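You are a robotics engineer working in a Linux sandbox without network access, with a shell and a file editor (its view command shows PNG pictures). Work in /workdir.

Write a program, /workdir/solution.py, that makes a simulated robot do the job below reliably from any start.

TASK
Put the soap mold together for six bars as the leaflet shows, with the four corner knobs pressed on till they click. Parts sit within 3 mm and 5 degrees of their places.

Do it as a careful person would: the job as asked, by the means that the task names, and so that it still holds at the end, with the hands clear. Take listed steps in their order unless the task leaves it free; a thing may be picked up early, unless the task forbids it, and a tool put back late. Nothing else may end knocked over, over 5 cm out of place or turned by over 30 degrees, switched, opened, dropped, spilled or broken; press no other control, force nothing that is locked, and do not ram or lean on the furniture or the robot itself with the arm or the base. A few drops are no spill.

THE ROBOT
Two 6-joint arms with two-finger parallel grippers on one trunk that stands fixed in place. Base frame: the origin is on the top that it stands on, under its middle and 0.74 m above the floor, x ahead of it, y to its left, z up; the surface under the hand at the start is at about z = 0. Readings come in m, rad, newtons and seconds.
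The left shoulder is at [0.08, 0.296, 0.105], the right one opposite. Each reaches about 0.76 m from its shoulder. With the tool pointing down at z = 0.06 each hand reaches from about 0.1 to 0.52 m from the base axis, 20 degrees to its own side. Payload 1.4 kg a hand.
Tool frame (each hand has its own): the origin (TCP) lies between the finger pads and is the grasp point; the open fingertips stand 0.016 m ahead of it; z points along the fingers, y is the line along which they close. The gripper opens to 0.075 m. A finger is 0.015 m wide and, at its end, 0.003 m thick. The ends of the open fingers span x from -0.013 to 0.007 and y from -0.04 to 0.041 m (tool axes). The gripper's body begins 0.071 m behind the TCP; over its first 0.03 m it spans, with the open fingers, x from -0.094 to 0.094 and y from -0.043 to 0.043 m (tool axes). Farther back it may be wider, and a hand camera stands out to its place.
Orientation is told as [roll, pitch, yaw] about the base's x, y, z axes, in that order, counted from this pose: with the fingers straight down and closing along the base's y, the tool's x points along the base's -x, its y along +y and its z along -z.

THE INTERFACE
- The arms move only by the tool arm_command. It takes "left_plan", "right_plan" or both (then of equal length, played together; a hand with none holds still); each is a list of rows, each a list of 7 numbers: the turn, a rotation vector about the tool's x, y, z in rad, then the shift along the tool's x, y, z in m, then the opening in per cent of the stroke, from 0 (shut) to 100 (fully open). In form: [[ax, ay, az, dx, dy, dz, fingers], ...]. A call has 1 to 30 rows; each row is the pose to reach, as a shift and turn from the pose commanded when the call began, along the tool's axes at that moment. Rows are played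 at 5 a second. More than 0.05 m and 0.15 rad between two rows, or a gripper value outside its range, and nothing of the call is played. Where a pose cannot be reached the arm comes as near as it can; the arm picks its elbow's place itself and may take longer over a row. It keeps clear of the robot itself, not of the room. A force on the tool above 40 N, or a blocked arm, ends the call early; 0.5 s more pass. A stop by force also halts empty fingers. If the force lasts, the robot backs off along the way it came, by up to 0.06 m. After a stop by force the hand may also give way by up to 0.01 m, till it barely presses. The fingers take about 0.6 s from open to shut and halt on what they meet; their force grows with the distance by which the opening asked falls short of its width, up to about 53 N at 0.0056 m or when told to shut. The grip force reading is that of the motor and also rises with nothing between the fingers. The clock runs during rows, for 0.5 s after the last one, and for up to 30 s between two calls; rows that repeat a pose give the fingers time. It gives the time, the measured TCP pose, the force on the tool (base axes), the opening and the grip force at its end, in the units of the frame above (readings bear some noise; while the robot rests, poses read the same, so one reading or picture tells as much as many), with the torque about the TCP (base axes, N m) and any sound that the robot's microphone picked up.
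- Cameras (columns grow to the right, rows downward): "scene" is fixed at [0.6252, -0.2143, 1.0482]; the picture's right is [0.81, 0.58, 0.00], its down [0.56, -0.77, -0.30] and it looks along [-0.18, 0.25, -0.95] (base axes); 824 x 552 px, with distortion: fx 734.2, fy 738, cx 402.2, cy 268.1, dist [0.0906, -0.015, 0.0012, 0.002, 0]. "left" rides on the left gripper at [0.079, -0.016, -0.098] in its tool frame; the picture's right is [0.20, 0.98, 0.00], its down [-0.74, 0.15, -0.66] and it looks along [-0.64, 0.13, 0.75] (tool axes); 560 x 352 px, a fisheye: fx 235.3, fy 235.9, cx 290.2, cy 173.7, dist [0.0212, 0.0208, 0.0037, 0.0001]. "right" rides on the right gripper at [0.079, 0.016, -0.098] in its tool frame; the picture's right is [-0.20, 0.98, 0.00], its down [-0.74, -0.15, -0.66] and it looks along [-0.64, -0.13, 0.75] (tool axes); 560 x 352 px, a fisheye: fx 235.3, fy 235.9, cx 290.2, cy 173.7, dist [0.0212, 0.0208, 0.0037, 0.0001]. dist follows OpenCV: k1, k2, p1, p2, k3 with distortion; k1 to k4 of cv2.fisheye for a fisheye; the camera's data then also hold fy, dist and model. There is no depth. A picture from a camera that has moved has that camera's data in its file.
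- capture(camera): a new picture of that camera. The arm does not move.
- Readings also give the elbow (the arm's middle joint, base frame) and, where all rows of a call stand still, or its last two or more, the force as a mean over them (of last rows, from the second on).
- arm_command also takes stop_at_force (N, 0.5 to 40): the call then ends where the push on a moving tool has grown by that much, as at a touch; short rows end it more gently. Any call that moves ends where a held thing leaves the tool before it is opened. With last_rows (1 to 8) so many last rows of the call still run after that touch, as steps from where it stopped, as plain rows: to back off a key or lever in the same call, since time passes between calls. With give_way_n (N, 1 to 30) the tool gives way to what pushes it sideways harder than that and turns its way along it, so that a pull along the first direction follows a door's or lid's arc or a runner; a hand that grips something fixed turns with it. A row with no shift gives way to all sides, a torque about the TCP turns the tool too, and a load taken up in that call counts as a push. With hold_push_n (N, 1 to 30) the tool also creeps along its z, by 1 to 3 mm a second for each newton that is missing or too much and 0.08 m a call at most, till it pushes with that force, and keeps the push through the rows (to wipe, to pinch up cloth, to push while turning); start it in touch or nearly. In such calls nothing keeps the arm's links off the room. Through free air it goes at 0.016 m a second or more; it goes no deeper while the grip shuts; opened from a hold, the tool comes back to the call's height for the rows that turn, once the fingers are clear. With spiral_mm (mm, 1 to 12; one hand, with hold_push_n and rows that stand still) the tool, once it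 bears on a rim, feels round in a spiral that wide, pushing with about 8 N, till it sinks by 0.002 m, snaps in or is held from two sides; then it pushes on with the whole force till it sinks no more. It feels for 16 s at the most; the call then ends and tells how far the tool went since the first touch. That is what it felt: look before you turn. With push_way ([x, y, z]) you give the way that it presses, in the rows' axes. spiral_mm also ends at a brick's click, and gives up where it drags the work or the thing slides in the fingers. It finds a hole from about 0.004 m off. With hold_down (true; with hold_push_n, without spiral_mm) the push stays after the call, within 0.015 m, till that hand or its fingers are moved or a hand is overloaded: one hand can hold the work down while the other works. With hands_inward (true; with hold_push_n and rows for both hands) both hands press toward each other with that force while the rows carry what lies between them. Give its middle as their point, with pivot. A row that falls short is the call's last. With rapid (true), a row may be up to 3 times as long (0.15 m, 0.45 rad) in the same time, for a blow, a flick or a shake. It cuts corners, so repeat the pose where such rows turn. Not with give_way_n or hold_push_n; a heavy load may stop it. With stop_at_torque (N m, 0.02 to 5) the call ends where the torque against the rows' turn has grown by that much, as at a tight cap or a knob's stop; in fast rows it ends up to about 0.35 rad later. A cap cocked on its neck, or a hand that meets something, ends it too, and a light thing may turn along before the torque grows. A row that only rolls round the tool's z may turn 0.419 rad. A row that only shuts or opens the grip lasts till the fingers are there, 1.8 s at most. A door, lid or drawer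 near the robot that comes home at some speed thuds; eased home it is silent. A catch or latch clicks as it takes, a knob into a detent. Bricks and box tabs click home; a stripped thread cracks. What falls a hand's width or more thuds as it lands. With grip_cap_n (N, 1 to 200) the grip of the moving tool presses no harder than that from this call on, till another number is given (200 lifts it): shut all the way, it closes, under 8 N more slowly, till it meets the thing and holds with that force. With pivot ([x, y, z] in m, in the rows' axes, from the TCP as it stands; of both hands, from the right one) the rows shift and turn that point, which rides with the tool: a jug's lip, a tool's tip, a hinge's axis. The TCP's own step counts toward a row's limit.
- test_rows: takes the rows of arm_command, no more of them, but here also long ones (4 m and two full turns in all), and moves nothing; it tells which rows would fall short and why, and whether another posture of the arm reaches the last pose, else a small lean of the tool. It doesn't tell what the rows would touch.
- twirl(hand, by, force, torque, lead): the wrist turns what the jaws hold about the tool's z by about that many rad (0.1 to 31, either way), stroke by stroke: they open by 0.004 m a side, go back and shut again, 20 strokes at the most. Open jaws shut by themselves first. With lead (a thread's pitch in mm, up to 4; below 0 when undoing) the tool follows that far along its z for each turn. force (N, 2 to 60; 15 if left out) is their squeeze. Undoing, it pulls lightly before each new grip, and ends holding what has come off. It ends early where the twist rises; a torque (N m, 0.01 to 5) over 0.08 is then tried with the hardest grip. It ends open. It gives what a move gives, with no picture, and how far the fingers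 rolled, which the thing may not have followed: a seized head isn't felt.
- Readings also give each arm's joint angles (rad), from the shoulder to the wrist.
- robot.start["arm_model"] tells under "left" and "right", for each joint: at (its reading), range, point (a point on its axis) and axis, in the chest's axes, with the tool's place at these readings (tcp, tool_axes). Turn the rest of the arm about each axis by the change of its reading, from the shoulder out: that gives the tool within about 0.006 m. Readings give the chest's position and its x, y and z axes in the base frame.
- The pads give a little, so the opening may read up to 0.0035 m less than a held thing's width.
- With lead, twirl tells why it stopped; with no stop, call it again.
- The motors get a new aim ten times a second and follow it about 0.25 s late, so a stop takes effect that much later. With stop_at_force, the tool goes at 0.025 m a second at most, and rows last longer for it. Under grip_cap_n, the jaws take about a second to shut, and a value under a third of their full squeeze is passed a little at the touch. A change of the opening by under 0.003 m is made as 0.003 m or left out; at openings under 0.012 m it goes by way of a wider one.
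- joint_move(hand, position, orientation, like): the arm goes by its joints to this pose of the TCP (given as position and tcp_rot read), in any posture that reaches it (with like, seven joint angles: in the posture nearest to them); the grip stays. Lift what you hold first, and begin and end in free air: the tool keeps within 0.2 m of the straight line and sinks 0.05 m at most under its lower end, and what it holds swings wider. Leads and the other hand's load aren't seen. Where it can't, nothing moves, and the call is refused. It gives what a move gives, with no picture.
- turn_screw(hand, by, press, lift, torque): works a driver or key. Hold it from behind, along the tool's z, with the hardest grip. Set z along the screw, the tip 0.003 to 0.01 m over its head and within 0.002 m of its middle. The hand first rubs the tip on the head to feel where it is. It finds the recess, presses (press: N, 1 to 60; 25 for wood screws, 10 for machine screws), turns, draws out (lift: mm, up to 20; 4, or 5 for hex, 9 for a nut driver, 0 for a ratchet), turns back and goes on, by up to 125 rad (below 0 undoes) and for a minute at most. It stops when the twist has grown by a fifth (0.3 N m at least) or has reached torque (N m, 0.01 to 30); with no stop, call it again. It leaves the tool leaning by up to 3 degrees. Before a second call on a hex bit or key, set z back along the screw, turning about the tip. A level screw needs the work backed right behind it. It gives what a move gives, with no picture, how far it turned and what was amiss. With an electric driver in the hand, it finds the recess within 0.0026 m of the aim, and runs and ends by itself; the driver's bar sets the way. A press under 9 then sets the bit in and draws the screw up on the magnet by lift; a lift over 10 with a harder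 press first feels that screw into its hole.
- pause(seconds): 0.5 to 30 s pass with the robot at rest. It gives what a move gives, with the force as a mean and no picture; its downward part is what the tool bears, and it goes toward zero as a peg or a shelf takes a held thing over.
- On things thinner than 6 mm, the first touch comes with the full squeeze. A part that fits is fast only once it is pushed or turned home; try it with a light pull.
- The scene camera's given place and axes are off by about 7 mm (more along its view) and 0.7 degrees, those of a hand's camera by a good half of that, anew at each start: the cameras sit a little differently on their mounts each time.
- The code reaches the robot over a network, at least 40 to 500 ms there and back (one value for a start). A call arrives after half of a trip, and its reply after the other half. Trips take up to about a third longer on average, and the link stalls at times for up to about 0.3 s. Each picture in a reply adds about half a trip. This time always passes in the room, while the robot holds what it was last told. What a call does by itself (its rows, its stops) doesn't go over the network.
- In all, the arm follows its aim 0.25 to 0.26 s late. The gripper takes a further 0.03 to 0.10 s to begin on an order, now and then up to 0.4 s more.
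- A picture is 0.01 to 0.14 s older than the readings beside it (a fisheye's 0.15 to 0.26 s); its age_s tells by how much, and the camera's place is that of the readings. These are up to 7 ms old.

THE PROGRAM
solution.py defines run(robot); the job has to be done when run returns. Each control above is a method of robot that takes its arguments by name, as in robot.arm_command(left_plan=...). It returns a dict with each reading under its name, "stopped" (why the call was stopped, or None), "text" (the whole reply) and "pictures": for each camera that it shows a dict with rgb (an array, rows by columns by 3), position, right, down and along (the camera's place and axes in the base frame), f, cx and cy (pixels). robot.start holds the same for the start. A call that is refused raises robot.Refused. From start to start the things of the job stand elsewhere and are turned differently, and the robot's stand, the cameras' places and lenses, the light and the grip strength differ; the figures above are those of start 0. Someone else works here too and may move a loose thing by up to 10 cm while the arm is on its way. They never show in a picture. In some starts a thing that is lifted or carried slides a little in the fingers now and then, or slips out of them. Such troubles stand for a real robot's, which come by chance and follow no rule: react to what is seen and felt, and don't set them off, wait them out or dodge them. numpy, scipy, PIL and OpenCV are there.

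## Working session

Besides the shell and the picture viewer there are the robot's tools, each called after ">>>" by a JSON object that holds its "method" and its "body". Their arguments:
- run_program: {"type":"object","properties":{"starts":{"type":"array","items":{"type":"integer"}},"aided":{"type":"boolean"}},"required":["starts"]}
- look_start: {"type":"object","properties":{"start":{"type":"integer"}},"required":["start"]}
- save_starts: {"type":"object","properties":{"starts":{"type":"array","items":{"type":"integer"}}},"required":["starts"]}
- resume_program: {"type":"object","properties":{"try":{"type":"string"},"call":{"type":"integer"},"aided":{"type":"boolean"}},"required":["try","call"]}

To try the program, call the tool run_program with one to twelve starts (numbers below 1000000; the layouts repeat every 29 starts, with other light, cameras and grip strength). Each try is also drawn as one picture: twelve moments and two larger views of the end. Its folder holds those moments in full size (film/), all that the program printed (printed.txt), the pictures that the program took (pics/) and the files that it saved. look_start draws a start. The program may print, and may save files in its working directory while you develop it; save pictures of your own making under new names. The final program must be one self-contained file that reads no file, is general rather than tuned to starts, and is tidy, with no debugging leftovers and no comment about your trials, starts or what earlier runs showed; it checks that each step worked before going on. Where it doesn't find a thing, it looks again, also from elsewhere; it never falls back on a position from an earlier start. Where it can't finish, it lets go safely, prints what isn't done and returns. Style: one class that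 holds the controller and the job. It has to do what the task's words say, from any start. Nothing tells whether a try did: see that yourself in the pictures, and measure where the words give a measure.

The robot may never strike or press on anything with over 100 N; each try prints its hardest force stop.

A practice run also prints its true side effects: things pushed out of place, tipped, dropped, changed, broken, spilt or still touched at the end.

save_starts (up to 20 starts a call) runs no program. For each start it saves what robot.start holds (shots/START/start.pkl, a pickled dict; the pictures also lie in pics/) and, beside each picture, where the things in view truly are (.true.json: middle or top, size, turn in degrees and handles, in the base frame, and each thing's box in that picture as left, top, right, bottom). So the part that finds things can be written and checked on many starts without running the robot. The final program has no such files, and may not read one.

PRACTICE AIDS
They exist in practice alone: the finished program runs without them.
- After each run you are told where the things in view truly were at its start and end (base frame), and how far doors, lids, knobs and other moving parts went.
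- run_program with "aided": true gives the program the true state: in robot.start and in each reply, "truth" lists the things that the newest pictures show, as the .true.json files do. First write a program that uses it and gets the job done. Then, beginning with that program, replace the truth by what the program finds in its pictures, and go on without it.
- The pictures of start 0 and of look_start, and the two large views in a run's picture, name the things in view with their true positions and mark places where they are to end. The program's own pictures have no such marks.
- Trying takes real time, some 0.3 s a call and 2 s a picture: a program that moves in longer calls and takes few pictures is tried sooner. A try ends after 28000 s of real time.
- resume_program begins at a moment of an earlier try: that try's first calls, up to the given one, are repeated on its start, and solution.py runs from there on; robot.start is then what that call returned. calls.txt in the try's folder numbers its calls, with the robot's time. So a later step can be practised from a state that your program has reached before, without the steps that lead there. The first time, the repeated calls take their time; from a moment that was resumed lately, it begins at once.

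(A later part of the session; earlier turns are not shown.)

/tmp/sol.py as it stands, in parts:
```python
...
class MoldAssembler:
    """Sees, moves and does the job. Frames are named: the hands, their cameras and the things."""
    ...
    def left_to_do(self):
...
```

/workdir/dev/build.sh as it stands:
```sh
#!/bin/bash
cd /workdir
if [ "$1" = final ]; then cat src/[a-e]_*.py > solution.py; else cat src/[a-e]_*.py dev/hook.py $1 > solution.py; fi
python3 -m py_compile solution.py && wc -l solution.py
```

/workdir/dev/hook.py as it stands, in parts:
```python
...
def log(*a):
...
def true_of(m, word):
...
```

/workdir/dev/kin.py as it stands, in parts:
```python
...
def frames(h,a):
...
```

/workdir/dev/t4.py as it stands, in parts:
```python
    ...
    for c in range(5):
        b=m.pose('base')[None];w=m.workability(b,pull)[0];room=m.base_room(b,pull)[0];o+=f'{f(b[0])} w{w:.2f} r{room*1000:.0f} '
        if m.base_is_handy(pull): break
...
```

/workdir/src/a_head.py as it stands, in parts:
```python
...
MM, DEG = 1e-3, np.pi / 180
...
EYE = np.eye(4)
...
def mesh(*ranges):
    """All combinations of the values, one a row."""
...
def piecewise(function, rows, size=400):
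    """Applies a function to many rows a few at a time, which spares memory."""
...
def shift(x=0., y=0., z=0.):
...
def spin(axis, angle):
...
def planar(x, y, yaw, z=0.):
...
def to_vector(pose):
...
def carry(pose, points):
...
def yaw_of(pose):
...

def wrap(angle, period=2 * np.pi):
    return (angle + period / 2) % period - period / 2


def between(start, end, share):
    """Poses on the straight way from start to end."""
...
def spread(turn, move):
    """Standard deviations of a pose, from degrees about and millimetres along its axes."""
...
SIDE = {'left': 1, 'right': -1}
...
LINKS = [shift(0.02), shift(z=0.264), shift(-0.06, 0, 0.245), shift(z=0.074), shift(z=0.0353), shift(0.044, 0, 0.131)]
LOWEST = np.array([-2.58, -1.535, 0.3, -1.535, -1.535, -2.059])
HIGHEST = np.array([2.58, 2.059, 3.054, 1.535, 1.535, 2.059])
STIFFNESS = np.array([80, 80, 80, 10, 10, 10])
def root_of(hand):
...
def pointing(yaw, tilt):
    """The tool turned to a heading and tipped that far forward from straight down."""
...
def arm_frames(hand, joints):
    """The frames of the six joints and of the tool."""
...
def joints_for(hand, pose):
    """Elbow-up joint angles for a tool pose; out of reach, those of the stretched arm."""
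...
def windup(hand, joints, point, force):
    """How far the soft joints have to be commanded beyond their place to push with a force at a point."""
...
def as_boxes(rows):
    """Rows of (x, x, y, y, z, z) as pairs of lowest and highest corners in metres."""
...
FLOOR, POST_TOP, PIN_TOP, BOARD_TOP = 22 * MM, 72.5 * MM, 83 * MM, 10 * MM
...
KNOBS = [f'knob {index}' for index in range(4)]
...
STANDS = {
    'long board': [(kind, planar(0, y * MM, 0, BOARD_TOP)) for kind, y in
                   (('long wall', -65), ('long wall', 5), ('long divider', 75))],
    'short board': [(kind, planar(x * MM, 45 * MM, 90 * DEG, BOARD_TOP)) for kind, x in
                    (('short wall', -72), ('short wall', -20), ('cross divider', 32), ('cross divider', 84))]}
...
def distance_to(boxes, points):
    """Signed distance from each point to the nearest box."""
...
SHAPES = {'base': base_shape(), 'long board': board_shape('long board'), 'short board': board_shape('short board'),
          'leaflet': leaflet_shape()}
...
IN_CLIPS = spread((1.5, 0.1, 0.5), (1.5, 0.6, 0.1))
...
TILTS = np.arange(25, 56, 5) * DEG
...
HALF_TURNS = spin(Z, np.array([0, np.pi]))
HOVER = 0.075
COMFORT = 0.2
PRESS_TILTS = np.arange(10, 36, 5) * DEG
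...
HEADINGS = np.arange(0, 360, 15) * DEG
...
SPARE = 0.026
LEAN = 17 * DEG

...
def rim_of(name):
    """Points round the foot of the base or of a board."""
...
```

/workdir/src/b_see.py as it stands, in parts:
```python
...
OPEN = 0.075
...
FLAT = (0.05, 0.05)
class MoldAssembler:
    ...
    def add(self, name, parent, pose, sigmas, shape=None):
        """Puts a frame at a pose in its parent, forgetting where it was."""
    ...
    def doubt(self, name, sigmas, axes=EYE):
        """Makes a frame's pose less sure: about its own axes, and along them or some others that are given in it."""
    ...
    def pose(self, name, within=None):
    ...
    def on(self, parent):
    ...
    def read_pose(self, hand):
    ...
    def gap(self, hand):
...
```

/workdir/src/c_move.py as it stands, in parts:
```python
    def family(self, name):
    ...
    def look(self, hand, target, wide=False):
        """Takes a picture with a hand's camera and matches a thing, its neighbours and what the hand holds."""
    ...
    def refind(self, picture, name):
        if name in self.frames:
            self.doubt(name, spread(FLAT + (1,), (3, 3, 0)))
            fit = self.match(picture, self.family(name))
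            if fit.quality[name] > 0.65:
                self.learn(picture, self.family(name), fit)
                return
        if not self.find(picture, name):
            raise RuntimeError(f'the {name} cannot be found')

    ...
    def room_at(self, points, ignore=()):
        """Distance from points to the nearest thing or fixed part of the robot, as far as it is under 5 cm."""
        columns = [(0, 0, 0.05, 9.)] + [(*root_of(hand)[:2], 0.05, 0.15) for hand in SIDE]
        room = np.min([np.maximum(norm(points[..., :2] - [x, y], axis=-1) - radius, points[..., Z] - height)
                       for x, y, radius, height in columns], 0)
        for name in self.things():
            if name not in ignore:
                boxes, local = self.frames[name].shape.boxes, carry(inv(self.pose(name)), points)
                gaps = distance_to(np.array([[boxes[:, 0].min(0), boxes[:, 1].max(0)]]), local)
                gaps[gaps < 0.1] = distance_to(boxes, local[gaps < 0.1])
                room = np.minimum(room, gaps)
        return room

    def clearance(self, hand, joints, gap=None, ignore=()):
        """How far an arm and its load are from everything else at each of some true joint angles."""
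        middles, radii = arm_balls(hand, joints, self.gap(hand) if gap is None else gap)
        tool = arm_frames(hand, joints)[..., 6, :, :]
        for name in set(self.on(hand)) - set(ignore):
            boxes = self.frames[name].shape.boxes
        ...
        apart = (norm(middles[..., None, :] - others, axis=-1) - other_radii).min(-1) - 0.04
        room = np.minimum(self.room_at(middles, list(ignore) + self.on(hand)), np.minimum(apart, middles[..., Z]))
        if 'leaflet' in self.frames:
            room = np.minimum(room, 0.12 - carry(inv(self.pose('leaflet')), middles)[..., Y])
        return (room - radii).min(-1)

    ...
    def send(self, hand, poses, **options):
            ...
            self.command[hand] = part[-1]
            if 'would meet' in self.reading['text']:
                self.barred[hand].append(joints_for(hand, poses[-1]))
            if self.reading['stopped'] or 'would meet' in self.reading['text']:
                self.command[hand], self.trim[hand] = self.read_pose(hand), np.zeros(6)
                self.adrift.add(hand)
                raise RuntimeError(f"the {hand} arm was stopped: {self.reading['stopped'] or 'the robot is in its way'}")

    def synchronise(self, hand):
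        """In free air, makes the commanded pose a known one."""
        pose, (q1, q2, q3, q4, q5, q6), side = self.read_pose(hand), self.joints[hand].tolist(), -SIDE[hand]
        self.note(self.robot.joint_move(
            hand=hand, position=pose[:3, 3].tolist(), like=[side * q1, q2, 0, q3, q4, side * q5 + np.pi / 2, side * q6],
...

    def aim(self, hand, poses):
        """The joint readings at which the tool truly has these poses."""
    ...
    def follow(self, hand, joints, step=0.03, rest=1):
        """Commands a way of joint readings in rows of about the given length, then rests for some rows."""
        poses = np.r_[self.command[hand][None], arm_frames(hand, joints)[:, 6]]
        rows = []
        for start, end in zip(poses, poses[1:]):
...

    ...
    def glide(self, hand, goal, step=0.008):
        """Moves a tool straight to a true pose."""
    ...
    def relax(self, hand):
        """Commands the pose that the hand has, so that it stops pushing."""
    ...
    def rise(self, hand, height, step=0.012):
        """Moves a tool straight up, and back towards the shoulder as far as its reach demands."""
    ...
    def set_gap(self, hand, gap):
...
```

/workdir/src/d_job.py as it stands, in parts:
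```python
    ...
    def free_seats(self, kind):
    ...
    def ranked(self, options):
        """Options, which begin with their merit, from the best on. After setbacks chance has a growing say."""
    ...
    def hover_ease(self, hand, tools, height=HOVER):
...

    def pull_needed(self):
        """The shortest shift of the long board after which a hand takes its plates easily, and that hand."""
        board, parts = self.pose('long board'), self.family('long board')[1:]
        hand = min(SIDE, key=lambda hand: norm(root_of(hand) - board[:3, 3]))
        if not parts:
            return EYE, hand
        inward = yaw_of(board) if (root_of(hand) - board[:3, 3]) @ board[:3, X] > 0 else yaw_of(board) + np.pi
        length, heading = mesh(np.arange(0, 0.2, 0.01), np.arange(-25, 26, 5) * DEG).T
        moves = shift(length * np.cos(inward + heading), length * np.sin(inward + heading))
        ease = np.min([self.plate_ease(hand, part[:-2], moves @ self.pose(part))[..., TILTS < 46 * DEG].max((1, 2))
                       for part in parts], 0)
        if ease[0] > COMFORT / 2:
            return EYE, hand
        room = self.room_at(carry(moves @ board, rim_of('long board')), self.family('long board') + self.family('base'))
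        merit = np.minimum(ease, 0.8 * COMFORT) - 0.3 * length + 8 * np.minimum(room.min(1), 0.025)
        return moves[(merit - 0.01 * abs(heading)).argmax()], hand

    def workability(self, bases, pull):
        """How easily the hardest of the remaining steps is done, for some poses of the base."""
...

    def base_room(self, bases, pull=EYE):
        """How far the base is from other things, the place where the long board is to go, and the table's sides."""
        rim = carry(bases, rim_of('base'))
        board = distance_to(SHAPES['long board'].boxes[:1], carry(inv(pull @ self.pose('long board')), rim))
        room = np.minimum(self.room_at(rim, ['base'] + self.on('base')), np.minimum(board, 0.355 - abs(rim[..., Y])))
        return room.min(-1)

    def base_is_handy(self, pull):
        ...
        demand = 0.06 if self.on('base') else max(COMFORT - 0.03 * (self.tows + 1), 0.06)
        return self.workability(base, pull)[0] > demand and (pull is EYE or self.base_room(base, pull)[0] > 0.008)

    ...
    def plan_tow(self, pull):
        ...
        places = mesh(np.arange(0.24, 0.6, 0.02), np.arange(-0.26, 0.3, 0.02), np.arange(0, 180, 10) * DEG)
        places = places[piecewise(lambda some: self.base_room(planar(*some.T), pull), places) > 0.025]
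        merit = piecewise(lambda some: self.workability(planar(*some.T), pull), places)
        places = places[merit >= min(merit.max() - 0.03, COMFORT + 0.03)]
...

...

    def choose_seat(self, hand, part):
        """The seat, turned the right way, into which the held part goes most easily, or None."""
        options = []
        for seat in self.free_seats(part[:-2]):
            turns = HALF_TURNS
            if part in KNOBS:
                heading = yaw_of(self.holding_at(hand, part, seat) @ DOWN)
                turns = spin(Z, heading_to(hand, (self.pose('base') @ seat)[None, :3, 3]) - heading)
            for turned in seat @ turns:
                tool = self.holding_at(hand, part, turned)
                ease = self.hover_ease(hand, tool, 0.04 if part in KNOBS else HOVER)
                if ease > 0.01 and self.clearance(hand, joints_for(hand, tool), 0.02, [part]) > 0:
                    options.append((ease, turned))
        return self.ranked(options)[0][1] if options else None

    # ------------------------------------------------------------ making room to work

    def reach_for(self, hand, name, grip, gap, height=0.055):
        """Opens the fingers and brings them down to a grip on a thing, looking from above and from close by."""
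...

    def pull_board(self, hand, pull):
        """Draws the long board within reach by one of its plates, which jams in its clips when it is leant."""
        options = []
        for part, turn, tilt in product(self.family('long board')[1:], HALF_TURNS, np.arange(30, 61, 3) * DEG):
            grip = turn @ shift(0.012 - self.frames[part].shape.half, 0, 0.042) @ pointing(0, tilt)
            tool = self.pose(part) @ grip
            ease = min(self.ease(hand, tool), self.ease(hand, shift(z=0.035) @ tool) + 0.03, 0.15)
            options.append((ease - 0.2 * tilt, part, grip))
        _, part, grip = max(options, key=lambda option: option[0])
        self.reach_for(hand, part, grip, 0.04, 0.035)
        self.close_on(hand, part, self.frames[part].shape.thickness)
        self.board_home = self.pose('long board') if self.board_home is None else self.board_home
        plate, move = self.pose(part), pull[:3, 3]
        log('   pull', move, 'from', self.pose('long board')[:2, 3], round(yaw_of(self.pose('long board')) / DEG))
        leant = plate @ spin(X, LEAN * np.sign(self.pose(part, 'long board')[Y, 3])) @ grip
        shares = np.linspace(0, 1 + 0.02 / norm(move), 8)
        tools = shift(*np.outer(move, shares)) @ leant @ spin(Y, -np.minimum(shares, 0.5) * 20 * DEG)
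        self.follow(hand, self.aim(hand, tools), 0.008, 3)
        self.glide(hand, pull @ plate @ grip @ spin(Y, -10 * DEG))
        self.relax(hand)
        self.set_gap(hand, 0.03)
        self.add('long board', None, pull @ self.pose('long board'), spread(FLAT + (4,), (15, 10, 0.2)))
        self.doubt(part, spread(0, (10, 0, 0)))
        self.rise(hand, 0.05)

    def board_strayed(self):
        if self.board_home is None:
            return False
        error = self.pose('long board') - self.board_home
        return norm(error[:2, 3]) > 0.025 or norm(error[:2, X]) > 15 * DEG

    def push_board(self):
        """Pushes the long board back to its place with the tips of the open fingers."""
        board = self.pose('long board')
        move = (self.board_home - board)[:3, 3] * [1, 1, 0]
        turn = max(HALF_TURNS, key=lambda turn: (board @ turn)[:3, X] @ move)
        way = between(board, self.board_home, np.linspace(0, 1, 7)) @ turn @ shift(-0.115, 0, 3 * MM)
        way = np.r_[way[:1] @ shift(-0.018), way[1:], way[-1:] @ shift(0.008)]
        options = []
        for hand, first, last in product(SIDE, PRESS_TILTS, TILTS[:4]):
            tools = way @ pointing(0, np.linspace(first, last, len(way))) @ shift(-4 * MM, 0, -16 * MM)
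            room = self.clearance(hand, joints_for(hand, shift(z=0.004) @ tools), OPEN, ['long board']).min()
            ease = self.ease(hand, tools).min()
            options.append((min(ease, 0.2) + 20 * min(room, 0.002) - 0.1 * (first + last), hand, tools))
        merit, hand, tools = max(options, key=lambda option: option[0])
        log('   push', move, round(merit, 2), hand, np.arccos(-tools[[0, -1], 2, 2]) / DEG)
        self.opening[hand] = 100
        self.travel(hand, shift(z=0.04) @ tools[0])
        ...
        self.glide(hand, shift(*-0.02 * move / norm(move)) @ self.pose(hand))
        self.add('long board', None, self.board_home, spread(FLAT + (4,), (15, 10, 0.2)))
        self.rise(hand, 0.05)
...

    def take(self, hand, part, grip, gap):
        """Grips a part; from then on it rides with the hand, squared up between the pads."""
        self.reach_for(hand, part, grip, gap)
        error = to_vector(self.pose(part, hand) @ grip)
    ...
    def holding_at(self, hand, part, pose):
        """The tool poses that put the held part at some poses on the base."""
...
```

```bash
cd /workdir && cp -r src /tmp/src_014 && python3 - <<'EOF'
import re
def sub(f, a, b, n=1):
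    s=open(f).read(); assert s.count(a)>=1, (f,a); assert n!=1 or s.count(a)==1,(f,a,s.count(a)); open(f,'w').write(s.replace(a,b))
A,B,C,D='src/a_head.py','src/b_see.py','src/c_move.py','src/d_job.py'
sub(A,"LOWEST = np.array([-2.58, -1.535, 0.3, -1.535, -1.535, -2.059])\nHIGHEST = np.array([2.58, 2.059, 3.054, 1.535, 1.535, 2.059])",
      "LOWEST = np.array([-2.57, -1.53, 0.33, -1.53, -1.53, -2.05])\nHIGHEST = np.array([2.57, 2.05, 3.05, 1.53, 1.53, 2.05])")
sub(A,"LEAN = 17 * DEG","LEAN = 14 * DEG\nFETCH_ZONE = as_boxes([(-115, 190, -110, 110, 0, 10), (-115, 115, -120, 120, 0, 10)])\nSHELF = 0.6")
sub(C,"""        columns = [(0, 0, 0.05, 9.)] + [(*root_of(hand)[:2], 0.05, 0.15) for hand in SIDE]
        room = np.min([np.maximum(norm(points[..., :2] - [x, y], axis=-1) - radius, points[..., Z] - height)
                       for x, y, radius, height in columns], 0)
""","""        columns = [(0, 0, 0.05, 0, 1), (0, 0, 0.065, 0.6, 0.35)] + [(*root_of(hand)[:2], 0.05, 0, 0.15) for hand in SIDE]
        room = np.min([np.maximum(norm(points[..., :2] - [x, y], axis=-1) - radius, abs(points[..., Z] - z) - half)
                       for x, y, radius, z, half in columns], 0)
""")
sub(C,"""        room = np.minimum(self.room_at(middles, list(ignore) + self.on(hand)), np.minimum(apart, middles[..., Z]))
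""","""        room = np.min([self.room_at(middles, [*ignore, *self.on(hand)]), apart, middles[..., Z], SHELF - middles[..., Z]], 0)
""")
sub(C,"""            if 'would meet' in self.reading['text']:
                self.barred[hand].append(joints_for(hand, poses[-1]))
            if self.reading['stopped'] or 'would meet' in self.reading['text']:
                self.command[hand], self.trim[hand] = self.read_pose(hand), np.zeros(6)
                self.adrift.add(hand)
                raise RuntimeError(f"the {hand} arm was stopped: {self.reading['stopped'] or 'the robot is in its way'}")
""","""            if 'would meet' in self.reading['text']:
                self.barred[hand].append(joints_for(hand, poses[-1]))
            if self.reading['stopped'] or any(words in self.reading['text'] for words in ('would meet', 'out of reach')):
                self.command[hand], self.trim[hand] = self.read_pose(hand), np.zeros(6)
                self.adrift.add(hand)
                raise RuntimeError(f"the {hand} arm was stopped: {self.reading['stopped'] or 'it cannot go there'}")
""")
sub(C,"""        \"\"\"In free air, makes the commanded pose a known one.\"\"\"
        pose, (q1, q2, q3, q4, q5, q6), side = self.read_pose(hand), self.joints[hand].tolist(), -SIDE[hand]
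""","""        \"\"\"In free air, makes the commanded pose a known one, with the elbow well bent the usual way.\"\"\"
        joints = self.joints[hand] + max(0.8 - self.joints[hand][2], 0) * np.array([0, -0.6, 1, -0.5, 0, 0])
        joints = np.clip(joints, LOWEST + 0.02, HIGHEST - 0.02)
        pose, (q1, q2, q3, q4, q5, q6), side = arm_frames(hand, joints)[6], joints.tolist(), -SIDE[hand]
""")
sub(C,"arm_frames(hand, joints)[:, 6]]\n        rows = []","arm_frames(hand, np.clip(joints, LOWEST, HIGHEST))[:, 6]]\n        rows = []")
sub(C,"""        if name in self.frames:
            self.doubt(name, spread(FLAT + (1,), (3, 3, 0)))
""","""        if name in self.frames:
            self.doubt(name, spread(FLAT + (1,), (3, 3, 0)))
            for part in self.on(name) if name in STANDS else ():
                self.doubt(part, spread((0.5, 0, 0), (4, 0, 0)))
""")
# --- the pull
sub(D,"""        if ease[0] > COMFORT / 2:
            return EYE, hand""","""        if ease[0] > (COMFORT / 2 if self.board_home is None else 0.05):
            return EYE, hand""")
sub(D,"""        inward = yaw_of(board) if (root_of(hand) - board[:3, 3]) @ board[:3, X] > 0 else yaw_of(board) + np.pi
        length, heading = mesh(np.arange(0, 0.2, 0.01), np.arange(-25, 26, 5) * DEG).T
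        moves = shift(length * np.cos(inward + heading), length * np.sin(inward + heading))
""","""        length, heading = mesh(np.arange(0, 0.22, 0.01), np.arange(-25, 26, 5) * DEG).T
        moves = shift(length * np.cos(yaw_of(board) + heading), length * np.sin(yaw_of(board) + heading))
""")
sub(D,"""        board, parts = self.pose('long board'), self.family('long board')[1:]
        hand = min(SIDE, key=lambda hand: norm(root_of(hand) - board[:3, 3]))
        if not parts:""","""        (board, hand), parts = self.facing(), self.on('long board')
        if not parts:""")
sub(D,"""    def pull_needed(self):""","""    def facing(self):
        \"\"\"The long board's frame turned so that its x points to the nearer shoulder, and that side's hand.\"\"\"
        board = self.pose('long board')
        hand = min(SIDE, key=lambda hand: norm(root_of(hand) - board[:3, 3]))
        return max(board @ HALF_TURNS, key=lambda pose: pose[:3, X] @ (root_of(hand) - pose[:3, 3])), hand

    def pull_needed(self):""")
sub(D,"merit = np.minimum(ease, 0.8 * COMFORT) - 0.3 * length","merit = np.minimum(ease, COMFORT) - 0.3 * length")
sub(D,"""    def base_room(self, bases, pull=EYE):
        \"\"\"How far the base is from other things, the place where the long board is to go, and the table's sides.\"\"\"
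        rim = carry(bases, rim_of('base'))
        board = distance_to(SHAPES['long board'].boxes[:1], carry(inv(pull @ self.pose('long board')), rim))
        room = np.minimum(self.room_at(rim, ['base'] + self.on('base')), np.minimum(board, 0.355 - abs(rim[..., Y])))
        return room.min(-1)
""","""    def base_room(self, bases):
        \"\"\"How far the base is from other things and from the table's sides.\"\"\"
        rim = carry(bases, rim_of('base'))
        return np.minimum(self.room_at(rim, ['base'] + self.on('base')), 0.355 - abs(rim[..., Y])).min(-1)

    def fetch_room(self, bases, pull):
        \"\"\"How far the base is from where the long board is to go, and from the hand that takes its plates there.\"\"\"
        rim = carry(inv(pull @ self.facing()[0]) @ bases, rim_of('base'))
        return distance_to(FETCH_ZONE, rim).min(-1) + (not self.on('long board'))
""")
sub(D,"""        return self.workability(base, pull)[0] > demand and (pull is EYE or self.base_room(base, pull)[0] > 0.008)""",
"""        return self.workability(base, pull)[0] > demand and self.fetch_room(base, pull)[0] > (pull is not EYE) * 0.015 - 0.01""")
sub(D,"""        places = places[piecewise(lambda some: self.base_room(planar(*some.T), pull), places) > 0.025]
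""","""        places = places[piecewise(lambda some: self.fetch_room(planar(*some.T), pull), places) > 0.025]
        places = places[piecewise(lambda some: self.base_room(planar(*some.T)), places) > 0.025]
""")
s=open(D).read()
i,j=s.index("    def pull_board("),s.index("    def board_strayed(")
s=s[:i]+'''    def pull_board(self, hand, pull):
        """Draws the long board within reach by the near end of one of its plates."""
        options = []
        for part, turn, tilt in product(self.on('long board'), HALF_TURNS, np.arange(30, 58, 3) * DEG):
            grip = turn @ shift(0.014 - self.frames[part].shape.half, 0, 0.042) @ pointing(0, tilt)
            tool = self.pose(part) @ grip
            ease = min(self.ease(hand, tool), self.ease(hand, shift(z=0.035) @ tool) + 0.03, 0.15)
            options.append((ease - 0.2 * tilt, part, grip))
        _, part, grip = self.ranked(options)[0]
        self.board_home = self.pose('long board') if self.board_home is None else self.board_home
        self.take(hand, part, grip, 0.04, 0.035)
        try:
            self.drag(hand, part, pull @ self.pose('long board'))
            self.glide(hand, self.pose('long board') @ self.in_clips(part) @ inv(self.pose(part, hand)))
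            self.relax(hand)
            self.set_gap(hand, 0.03)
        finally:
            self.add(part, 'long board', self.in_clips(part), 2 * IN_CLIPS)
            self.add('long board', None, level(self.pose('long board')), spread(FLAT + (2,), (4, 4, 0.2)))
        self.rise(hand, 0.05)

    def in_clips(self, part):
        """The upright pose of a long plate on its board, as far along its clips as it has slid."""
        return shift(self.pose(part, 'long board')[X, 3]) @ STANDS['long board'][int(part[-1])][1]

    def drag(self, hand, part, goal):
        """Leans the held plate till it jams in its clips and draws the board to a goal with it, a stretch a look."""
        lean, lead = LEAN, np.zeros(3)
        log('   pull', (goal - self.pose('long board'))[:2, 3], 'from', self.pose('long board')[:2, 3])
        for _ in range(10):
            stand, start = self.in_clips(part), self.pose(part)[:3, 3]
            leant = goal @ stand @ spin(X, lean * np.sign(stand[Y, 3]))
            left = (leant[:3, 3] - start) * [1, 1, 0]
            if norm(left) < 0.012 or abs(stand[X, 3]) > 0.035:
                return
            step = left * min(1, 0.035 / norm(left))
            joints = self.aim(hand, shift(*(np.outer([0, 1], step + 0 * lead) + lead - left).T) @ leant @ inv(self.pose(part, hand)))
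            point = (start + self.pose(hand)[:3, 3]) / 2
            self.follow(hand, joints[1 if lead.any() else 0:] + windup(hand, self.joints[hand], point, [0, 0, -4]), 0.008, 2)
            moved = (self.pose(part)[:3, 3] - start) * [1, 1, 0]
            self.add('long board', None, shift(*moved) @ level(self.pose('long board')), spread((0.7, 0.3, 2), (8, 3, 0.5)))
            self.look(hand, 'long board')
            lead = np.clip(lead + 0.6 * (step - moved), -0.025, 0.025)
            now = self.pose(part, 'long board')
            log('     drag', round(lean / DEG, 1), (moved / MM).round(0), (lead / MM).round(0), (to_vector(inv(stand) @ now) / spread(1, 1)).round(1), 'x', round(now[X, 3] / MM), (to_vector(self.pose('long board')) / spread(1, 1)).round(1), self.reading[hand + '_force'])
            if now[Z, 3] > BOARD_TOP + 4 * MM:
                lean -= DEG
            elif abs(now[X, 3] - stand[X, 3]) > 6 * MM:
                lean += 1.5 * DEG

'''+s[j:]
open(D,'w').write(s)
sub(A,"def wrap(angle","def level(pose):\n    return planar(*pose[:2, 3], yaw_of(pose))\n\n\ndef wrap(angle")
sub(D,"""    def take(self, hand, part, grip, gap):
        \"\"\"Grips a part; from then on it rides with the hand, squared up between the pads.\"\"\"
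        self.reach_for(hand, part, grip, gap)""","""    def take(self, hand, part, grip, gap, height=0.055):
        \"\"\"Grips a part; from then on it rides with the hand, squared up between the pads.\"\"\"
        self.reach_for(hand, part, grip, gap, height)""")
sub(D,"def reach_for(self, hand, name, grip, gap, height=0.055):","def reach_for(self, hand, name, grip, gap, height):")
# --- the push
sub(D,"return norm(error[:2, 3]) > 0.025 or","return norm(error[:2, 3]) > 0.035 or")
s=open(D).read()
i,j=s.index("        board = self.pose('long board')\n        move = (self.board_home"),s.index("        log('   push'")
s=s[:i]+'''        board = self.pose('long board')
        move = (self.board_home - board)[:3, 3] * [1, 1, 0]
        turn = max(HALF_TURNS, key=lambda turn: (board @ turn)[:3, X] @ move)
        options = []
        for hand, short, first, last in product(SIDE, (0, 0.008, 0.016, 0.024), PRESS_TILTS, TILTS[:5]):
            end = shift(*-short * move / norm(move)) @ self.board_home
            way = between(board, end, np.linspace(0, 1, 7)) @ turn @ shift(-0.115, 0, 4 * MM)
            way = np.r_[way[:1] @ shift(-0.018), way[1:], way[-1:] @ shift(0.004)]
            tools = way @ pointing(0, np.linspace(first, last, len(way))) @ shift(-4 * MM, 0, -16 * MM)
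            room = self.clearance(hand, joints_for(hand, shift(z=0.003) @ tools), OPEN, ['long board']).min()
            ease = min(self.ease(hand, tools).min(), self.ease(hand, shift(z=0.04) @ tools[0]), 0.15)
            options.append((ease + 20 * min(room, 0.002) - 0.1 * (first + last) - 3 * short, hand, tools, end))
        merit, hand, tools, end = self.ranked(options)[0]
'''+s[j:]
open(D,'w').write(s)
sub(D,"self.add('long board', None, self.board_home, spread(FLAT + (4,), (15, 10, 0.2)))","self.add('long board', None, end, spread(FLAT + (4,), (15, 10, 0.2)))")
sub(D,"np.arccos(-tools[[0, -1], 2, 2]) / DEG)","np.arccos(-tools[[0, -1], 2, 2]) / DEG, self.ease(hand, tools).min(), (end - self.board_home)[:2, 3])")
# --- knob headings
s=open(D).read()
i,j=s.index("    def choose_seat("),s.index("    # ------------------------------------------------------------ making room")
s=s[:i]+'''    def choose_seat(self, hand, part):
        """The seat, turned the right way, into which the held part goes most easily, or None."""
        options = []
        for seat in self.free_seats(part[:-2]):
            for turned in seat @ (spin(Z, HEADINGS) if part in KNOBS else HALF_TURNS):
                tool = self.holding_at(hand, part, turned)
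                joints, ease = joints_for(hand, tool), self.hover_ease(hand, tool, 0.04 if part in KNOBS else HOVER)
                room = self.clearance(hand, joints, max(self.gap(hand), 0.02), [part]) if ease > 0.01 else -1
                if room > 0:
                    options.append((ease + 20 * min(room, 0.004) - 0.1 * (part in KNOBS) * abs(joints[5]), turned))
        return self.ranked(options)[0][1] if options else None

'''+s[j:]
open(D,'w').write(s)
EOF
sed -i 's/room=m.base_room(b,pull)\[0\]/room=m.fetch_room(b,pull)[0]/' dev/t4.py
export OMP_NUM_THREADS=1 OPENBLAS_NUM_THREADS=1; cd dev; (python3 t4.py $(seq 0 14) > /tmp/a.txt &  sleep 3; python3 t4.py $(seq 15 28) > /tmp/b.txt; wait); cat /tmp/a.txt /tmp/b.txt
```

```text
0 pull [-0.16  -0.005] (0.54,0.00,84) w-0.04 r-2 [r t25] -2 (0.45,-0.18,-69) w0.35 r33  2.5s 169
1 pull [-0.14   0.007] (0.51,0.08,-62) w-0.04 r-2 [r t35] 13 (0.45,-0.19,-71) w0.29 r50  3.3s 186
2 pull [0. 0.] (0.31,0.22,-1) w0.12 r117 [l t-0] 63 (0.32,0.18,9) w0.35 r74  2.7s 186
3 pull [-0.2   -0.007] (0.48,0.03,7) w-0.04 r-2 [r t45] -2 (0.44,-0.20,-27) w0.28 r18  3.0s 186
4 pull [-0.16   0.001] (0.54,0.01,71) w-0.04 r-2 [r t25] -2 (0.43,-0.18,-72) w0.38 r31  2.6s 186
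5 pull [-0.14   0.009] (0.50,0.05,19) w-0.04 r-2 [l t50] 16 (0.44,-0.14,-31) w0.24 r37  3.0s 186
6 pull [-0.149 -0.015] (0.51,0.05,-56) w-0.04 r-2 [r t30] 26 (0.46,-0.18,-69) w0.33 r28  2.9s 186
7 pull [-0.15  -0.002] (0.50,0.01,-4) w-0.04 r-2 [r t45] 16 (0.45,-0.17,-55) w0.32 r20  3.1s 186
8 pull [-0.139  0.019] (0.49,0.07,-34) w-0.04 r-2 [r t35] 26 (0.44,-0.20,-66) w0.36 r47  3.1s 187
9 pull [-0.139 -0.013] (0.49,0.01,69) w-0.04 r-2 [r t45] 44 (0.46,-0.18,-67) w0.35 r36  2.7s 187
10 pull [-0.14   0.007] (0.51,-0.01,-11) w-0.04 r-2 [r t45] 19 (0.40,-0.21,-70) w0.40 r69  3.1s 187
11 pull [-0.11   0.001] (0.45,0.08,-79) w-0.04 r-2 [r t20] 43 (0.45,-0.17,-80) w0.22 r40  3.3s 187
12 pull [-0.188 -0.027] (0.48,-0.00,-60) w-0.04 r-2 [r t25] -3 (0.45,-0.19,-23) w0.22 r38  2.8s 187
13 pull [-0.17  -0.011] (0.47,0.00,74) w-0.04 r-2 [r t15] -27 (0.39,-0.22,78) w0.18 r43  2.8s 187
14 pull [-0.129 -0.014] (0.53,0.00,-88) w-0.04 r-2 [r t25] 24 (0.43,-0.20,-86) w0.08 r58 [r t20] 46 (0.42,-0.18,-78) w0.36 r43  5.2s 187
15 pull [-0.11  -0.004] (0.48,0.01,2) w-0.04 r-2 [r t40] 22 (0.43,-0.17,-51) w0.39 r39  3.4s 170
16 pull [-0.13  -0.008] (0.51,0.08,-2) w-0.04 r-2 [r t50] -1 (0.45,-0.16,-35) w0.21 r27  3.5s 186
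17 pull [-0.109 -0.015] (0.50,0.07,-90) w-0.04 r-2 [r t25] 20 (0.46,-0.19,-68) w0.30 r47  3.3s 186
18 pull [-0.16  -0.009] (0.50,0.04,69) w-0.04 r-2 [r t25] 25 (0.43,-0.20,-78) w0.25 r57  2.7s 186
19 pull [-0.189 -0.019] (0.51,0.10,-10) w-0.04 r-2 [l t50] 52 (0.51,-0.04,-35) w-0.04 r-2 [r t30] 18 (0.42,-0.18,-73) w0.39 r30  6.1s 186
20 pull [-0.16  -0.006] (0.52,0.09,10) w-0.04 r-2 [l t50] 24 (0.47,-0.09,-49) w-0.04 r-2 [r t15] 33 (0.41,-0.19,-72) w0.41 r58  5.8s 186
21 pull [-0.149 -0.019] (0.51,0.06,58) w-0.04 r-2 [l t30] 14 (0.45,-0.16,-80) w0.24 r5  3.3s 187
22 pull [0. 0.] (0.32,0.23,21) w0.38 r106  0.0s 187
23 pull [-0.17   0.001] (0.50,0.09,-13) w-0.04 r-2 [l t45] 25 (0.49,-0.02,-35) w-0.04 r-2 [r t35] 6 (0.43,-0.21,-69) w0.34 r44  6.5s 187
24 pull [-0.16   0.005] (0.50,0.06,-15) w-0.04 r-2 [r t50] -1 (0.44,-0.20,-42) w0.32 r59  3.4s 187
25 pull [0. 0.] (0.42,0.21,88) w-0.04 r74 [l t15] 30 (0.41,0.19,80) w0.28 r47  3.6s 187
26 pull [-0.139 -0.018] (0.49,0.09,-16) w-0.04 r-2 [r t50] -1 (0.45,-0.16,-39) w0.23 r43  3.3s 187
27 pull [-0.148 -0.022] (0.49,0.02,69) w-0.04 r-2 [r t20] 30 (0.42,-0.20,-81) w0.24 r42  2.6s 187
28 pull [-0.21  -0.007] (0.51,0.02,-75) w-0.04 r-2 [l t40] -3 (0.42,-0.19,-32) w0.37 r17  2.6s 187
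```

```bash
cd /workdir && cat > dev/ex7.py <<'EOF'
_adv = MoldAssembler.advance
def _advance(self):
    log('   truth', [(t[1], t[2], t[3]) for t in true_of(self, 'long') + true_of(self, 'board') if t[1][0] > 0.4])
    if len(self.left_to_do()) < 11 or (self.board_home is not None and self.pull_needed()[0] is EYE): return False
    return _adv(self)
MoldAssembler.advance = _advance
EOF
dev/build.sh dev/ex7.py
```

```text
1820 solution.py
```

>>> {"method": "run_program", "body": {"starts": [0,9,13,19,28,12], "aided": true}}

```text
start 0: the program ran to its end; ended at 96 s after 46 calls; force stops 0; side effects: none; picture: runs/016_start0/film.png
truly, at the start (base frame, m): soap mold base middle [0.538, -0.007, 0.042], turned -95.0 degrees; long mold wall middle [0.779, 0.03, 0.035], turned 2.0 degrees; short mold wall middle [0.157, 0.139, 0.035], turned 86.0 degrees; cross divider middle [0.26, 0.131, 0.045], turned 86.0 degrees; long mold wall middle [0.776, 0.1, 0.035], turned 2.0 degrees; short mold wall middle [0.208, 0.135, 0.035], turned 86.0 degrees; cross divider middle [0.312, 0.127, 0.045], turned 86.0 degrees; long divider middle [0.773, 0.17, 0.035], turned 2.0 degrees; corner knob middle [0.145, -0.006, 0.019], turned 118.0 degrees; corner knob middle [0.2, 0.025, 0.019], turned -4.0 degrees; corner knob middle [0.117, 0.109, 0.019], turned 144.0 degrees; corner knob middle [0.352, 0.142, 0.015], turned 154.0 degrees; soap mold leaflet middle [0.491, 0.348, 0.133], turned 0.0 degrees; parts board middle [0.225, 0.089, 0.012], turned -4.0 degrees; parts board middle [0.776, 0.095, 0.012], turned 2.0 degrees
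truly, at the end (base frame, m): soap mold base middle [0.416, -0.176, 0.042], turned -47.0 degrees; long mold wall middle [0.638, 0.037, 0.035], turned 4.0 degrees; short mold wall middle [0.157, 0.139, 0.035], turned 86.0 degrees; cross divider middle [0.26, 0.131, 0.045], turned 86.0 degrees; long mold wall middle [0.633, 0.107, 0.035], turned 4.0 degrees; short mold wall middle [0.208, 0.135, 0.035], turned 86.0 degrees; cross divider middle [0.312, 0.127, 0.045], turned 86.0 degrees; long divider middle [0.627, 0.177, 0.035], turned 4.0 degrees; corner knob middle [0.145, -0.006, 0.019], turned 118.0 degrees; corner knob middle [0.2, 0.025, 0.019], turned -4.0 degrees; corner knob middle [0.117, 0.109, 0.019], turned 144.0 degrees; corner knob middle [0.352, 0.142, 0.015], turned 154.0 degrees; soap mold leaflet middle [0.491, 0.348, 0.133], turned 0.0 degrees; parts board middle [0.225, 0.089, 0.012], turned -4.0 degrees
The mold is put together.

start 9: the program ran to its end; ended at 164 s after 78 calls; force stops 0; side effects: none; picture: runs/016_start9/film.png
truly, at the start (base frame, m): soap mold base middle [0.494, 0.001, 0.042], turned -112.0 degrees; long mold wall middle [0.766, 0.041, 0.035], turned 0.0 degrees; short mold wall middle [0.153, 0.138, 0.035], turned 90.0 degrees; cross divider middle [0.257, 0.138, 0.045], turned 90.0 degrees; long mold wall middle [0.766, 0.111, 0.035], turned 0.0 degrees; short mold wall middle [0.205, 0.138, 0.035], turned 90.0 degrees; cross divider middle [0.309, 0.138, 0.045], turned 90.0 degrees; long divider middle [0.765, 0.181, 0.035], turned 0.0 degrees; corner knob middle [0.126, -0.007, 0.019], turned -67.0 degrees; corner knob middle [0.093, 0.047, 0.014], turned 84.0 degrees; corner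 knob middle [0.113, 0.143, 0.019], turned -32.0 degrees; corner knob middle [0.349, 0.154, 0.015], turned -1.0 degrees; soap mold leaflet middle [0.492, 0.344, 0.133], turned 1.0 degrees; parts board middle [0.225, 0.093, 0.012], turned 0.0 degrees
truly, at the end (base frame, m): soap mold base middle [0.415, -0.179, 0.042], turned -68.0 degrees; long mold wall middle [0.617, 0.021, 0.035], turned 5.0 degrees; short mold wall middle [0.148, 0.139, 0.035], turned 86.0 degrees; cross divider middle [0.252, 0.133, 0.045], turned 86.0 degrees; long mold wall middle [0.607, 0.091, 0.035], turned 5.0 degrees; short mold wall middle [0.2, 0.136, 0.035], turned 86.0 degrees; cross divider middle [0.304, 0.131, 0.045], turned 86.0 degrees; long divider middle [0.601, 0.161, 0.035], turned 5.0 degrees; corner knob middle [0.115, -0.005, 0.019], turned -70.0 degrees; corner knob middle [0.09, 0.048, 0.014], turned 73.0 degrees; corner knob middle [0.109, 0.146, 0.019], turned -35.0 degrees; corner knob middle [0.347, 0.15, 0.014], turned 13.0 degrees; soap mold leaflet middle [0.492, 0.344, 0.133], turned 1.0 degrees; parts board middle [0.216, 0.089, 0.012], turned -4.0 degrees
The mold is put together.

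start 13: the program ran to its end; ended at 172 s after 77 calls; force stops 0; side effects: none; picture: runs/016_start13/film.png
truly, at the start (base frame, m): soap mold base middle [0.48, 0.008, 0.042], turned -106.0 degrees; long mold wall middle [0.758, 0.029, 0.035], turned 9.0 degrees; short mold wall middle [0.153, 0.138, 0.035], turned 90.0 degrees; cross divider middle [0.257, 0.138, 0.045], turned 90.0 degrees; long mold wall middle [0.747, 0.098, 0.035], turned 9.0 degrees; short mold wall middle [0.205, 0.138, 0.035], turned 90.0 degrees; cross divider middle [0.309, 0.138, 0.045], turned 90.0 degrees; long divider middle [0.736, 0.167, 0.035], turned 9.0 degrees; corner knob middle [0.117, 0.181, 0.019], turned -150.0 degrees; corner knob middle [0.249, 0.036, 0.019], turned 72.0 degrees; corner knob middle [0.09, 0.079, 0.014], turned -87.0 degrees; corner knob middle [0.348, -0.007, 0.015], turned 71.0 degrees; soap mold leaflet middle [0.5, 0.343, 0.133], turned 0.0 degrees; parts board middle [0.225, 0.093, 0.012], turned 0.0 degrees; parts board middle [0.748, 0.093, 0.012], turned 9.0 degrees
truly, at the end (base frame, m): soap mold base middle [0.331, -0.173, 0.042], turned -60.0 degrees; long mold wall middle [0.589, 0.013, 0.035], turned 11.0 degrees; short mold wall middle [0.153, 0.138, 0.035], turned 90.0 degrees; cross divider middle [0.257, 0.138, 0.045], turned 90.0 degrees; long mold wall middle [0.575, 0.082, 0.035], turned 11.0 degrees; short mold wall middle [0.205, 0.138, 0.035], turned 90.0 degrees; cross divider middle [0.309, 0.138, 0.045], turned 90.0 degrees; long divider middle [0.564, 0.151, 0.035], turned 11.0 degrees; corner knob middle [0.117, 0.181, 0.019], turned -150.0 degrees; corner knob middle [0.249, 0.036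, 0.019], turned 72.0 degrees; corner knob middle [0.09, 0.079, 0.014], turned -87.0 degrees; corner knob middle [0.348, -0.007, 0.015], turned 71.0 degrees; soap mold leaflet middle [0.5, 0.343, 0.133], turned 0.0 degrees; parts board middle [0.225, 0.093, 0.012], turned 0.0 degrees
The mold is put together.

start 19: the program ran to its end; ended at 136 s after 59 calls; force stops 0; side effects: none; picture: runs/016_start19/film.png
truly, at the start (base frame, m): soap mold base middle [0.505, 0.094, 0.042], turned 170.0 degrees; long mold wall middle [0.795, 0.041, 0.035], turned 1.0 degrees; short mold wall middle [0.153, 0.138, 0.035], turned 90.0 degrees; cross divider middle [0.257, 0.138, 0.045], turned 90.0 degrees; long mold wall middle [0.794, 0.111, 0.035], turned 1.0 degrees; short mold wall middle [0.205, 0.138, 0.035], turned 90.0 degrees; cross divider middle [0.309, 0.138, 0.045], turned 90.0 degrees; long divider middle [0.793, 0.181, 0.035], turned 1.0 degrees; corner knob middle [0.134, 0.056, 0.019], turned -69.0 degrees; corner knob middle [0.35, 0.208, 0.014], turned 14.0 degrees; corner knob middle [0.22, 0.023, 0.019], turned -90.0 degrees; corner knob middle [0.309, 0.028, 0.019], turned 0.0 degrees; soap mold leaflet middle [0.529, 0.347, 0.133], turned 0.0 degrees; parts board middle [0.225, 0.093, 0.012], turned 0.0 degrees; parts board middle [0.794, 0.106, 0.012], turned 1.0 degrees
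truly, at the end (base frame, m): soap mold base middle [0.415, -0.177, 0.042], turned 116.0 degrees; long mold wall middle [0.623, 0.041, 0.035], turned 2.0 degrees; short mold wall middle [0.153, 0.138, 0.035], turned 90.0 degrees; cross divider middle [0.257, 0.138, 0.045], turned 90.0 degrees; long mold wall middle [0.62, 0.111, 0.035], turned 2.0 degrees; short mold wall middle [0.205, 0.138, 0.035], turned 90.0 degrees; cross divider middle [0.309, 0.138, 0.045], turned 90.0 degrees; long divider middle [0.62, 0.181, 0.035], turned 2.0 degrees; corner knob middle [0.134, 0.056, 0.019], turned -69.0 degrees; corner knob middle [0.35, 0.208, 0.014], turned 14.0 degrees; corner knob middle [0.22, 0.023, 0.019], turned -90.0 degrees; corner knob middle [0.309, 0.028, 0.019], turned 0.0 degrees; parts board middle [0.225, 0.093, 0.012], turned 0.0 degrees; soap mold leaflet middle [0.529, 0.347, 0.133], turned 0.0 degrees
The mold is put together.

start 28: the program ran to its end; ended at 161 s after 64 calls; force stops 0; side effects: none; picture: runs/016_start28/film.png
truly, at the start (base frame, m): soap mold base middle [0.515, 0.019, 0.042], turned 105.0 degrees; long mold wall middle [0.789, 0.024, 0.035], turned 12.0 degrees; short mold wall middle [0.16, 0.139, 0.035], turned 89.0 degrees; cross divider middle [0.263, 0.137, 0.045], turned 89.0 degrees; long mold wall middle [0.774, 0.092, 0.035], turned 12.0 degrees; short mold wall middle [0.212, 0.138, 0.035], turned 89.0 degrees; cross divider middle [0.315, 0.136, 0.045], turned 89.0 degrees; long divider middle [0.76, 0.161, 0.035], turned 12.0 degrees; corner knob middle [0.336, -0.008, 0.019], turned 155.0 degrees; corner knob middle [0.209, 0.028, 0.019], turned -1.0 degrees; corner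 knob middle [0.354, 0.127, 0.015], turned 24.0 degrees; corner knob middle [0.16, 0.222, 0.015], turned -95.0 degrees; soap mold leaflet middle [0.495, 0.343, 0.133], turned 0.0 degrees; parts board middle [0.231, 0.093, 0.012], turned -1.0 degrees; parts board middle [0.776, 0.088, 0.012], turned 12.0 degrees
truly, at the end (base frame, m): soap mold base middle [0.366, -0.156, 0.042], turned 165.0 degrees; long mold wall middle [0.579, 0.014, 0.035], turned 13.0 degrees; short mold wall middle [0.158, 0.14, 0.035], turned 87.0 degrees; cross divider middle [0.262, 0.136, 0.045], turned 87.0 degrees; long mold wall middle [0.563, 0.082, 0.035], turned 13.0 degrees; short mold wall middle [0.21, 0.138, 0.035], turned 87.0 degrees; cross divider middle [0.314, 0.134, 0.045], turned 88.0 degrees; long divider middle [0.544, 0.15, 0.035], turned 13.0 degrees; corner knob middle [0.323, -0.019, 0.019], turned 132.0 degrees; corner knob middle [0.206, 0.028, 0.019], turned -2.0 degrees; corner knob middle [0.353, 0.126, 0.014], turned 23.0 degrees; corner knob middle [0.16, 0.223, 0.015], turned -96.0 degrees; soap mold leaflet middle [0.495, 0.343, 0.133], turned 0.0 degrees; parts board middle [0.227, 0.092, 0.012], turned -3.0 degrees
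The mold is put together.

start 12: the program ran to its end; ended at 363 s after 161 calls; force stops 0; side effects: none; picture: runs/016_start12/film.png
truly, at the start (base frame, m): soap mold base middle [0.485, -0.003, 0.042], turned 120.0 degrees; long mold wall middle [0.785, 0.03, 0.035], turned 3.0 degrees; short mold wall middle [0.153, 0.138, 0.035], turned 90.0 degrees; cross divider middle [0.257, 0.138, 0.045], turned 90.0 degrees; long mold wall middle [0.781, 0.1, 0.035], turned 3.0 degrees; short mold wall middle [0.205, 0.138, 0.035], turned 90.0 degrees; cross divider middle [0.309, 0.138, 0.045], turned 90.0 degrees; long divider middle [0.777, 0.17, 0.035], turned 3.0 degrees; corner knob middle [0.118, 0.088, 0.019], turned 108.0 degrees; corner knob middle [0.205, 0.058, 0.019], turned -160.0 degrees; corner knob middle [0.095, 0.176, 0.009], turned 26.0 degrees; corner knob middle [0.309, 0.028, 0.019], turned 0.0 degrees; soap mold leaflet middle [0.502, 0.343, 0.133], turned -3.0 degrees; parts board middle [0.225, 0.093, 0.012], turned 0.0 degrees; parts board middle [0.781, 0.095, 0.012], turned 3.0 degrees
truly, at the end (base frame, m): soap mold base middle [0.329, -0.217, 0.042], turned 170.0 degrees; long mold wall middle [0.493, -0.027, 0.035], turned 19.0 degrees; short mold wall middle [0.135, 0.141, 0.035], turned 88.0 degrees; cross divider middle [0.237, 0.137, 0.045], turned 87.0 degrees; long mold wall middle [0.397, 0.015, 0.035], turned 19.0 degrees; short mold wall middle [0.187, 0.138, 0.035], turned 88.0 degrees; cross divider middle [0.289, 0.136, 0.045], turned 87.0 degrees; long divider middle [0.444, 0.105, 0.035], turned 19.0 degrees; corner knob middle [0.099, 0.092, 0.019], turned 106.0 degrees; corner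 knob middle [0.185, 0.059, 0.019], turned -162.0 degrees; corner knob middle [0.08, 0.178, 0.009], turned 20.0 degrees; corner knob middle [0.288, 0.026, 0.019], turned -2.0 degrees; soap mold leaflet middle [0.502, 0.343, 0.133], turned -3.0 degrees; parts board middle [0.205, 0.093, 0.012], turned -3.0 degrees
The mold is put together.
```

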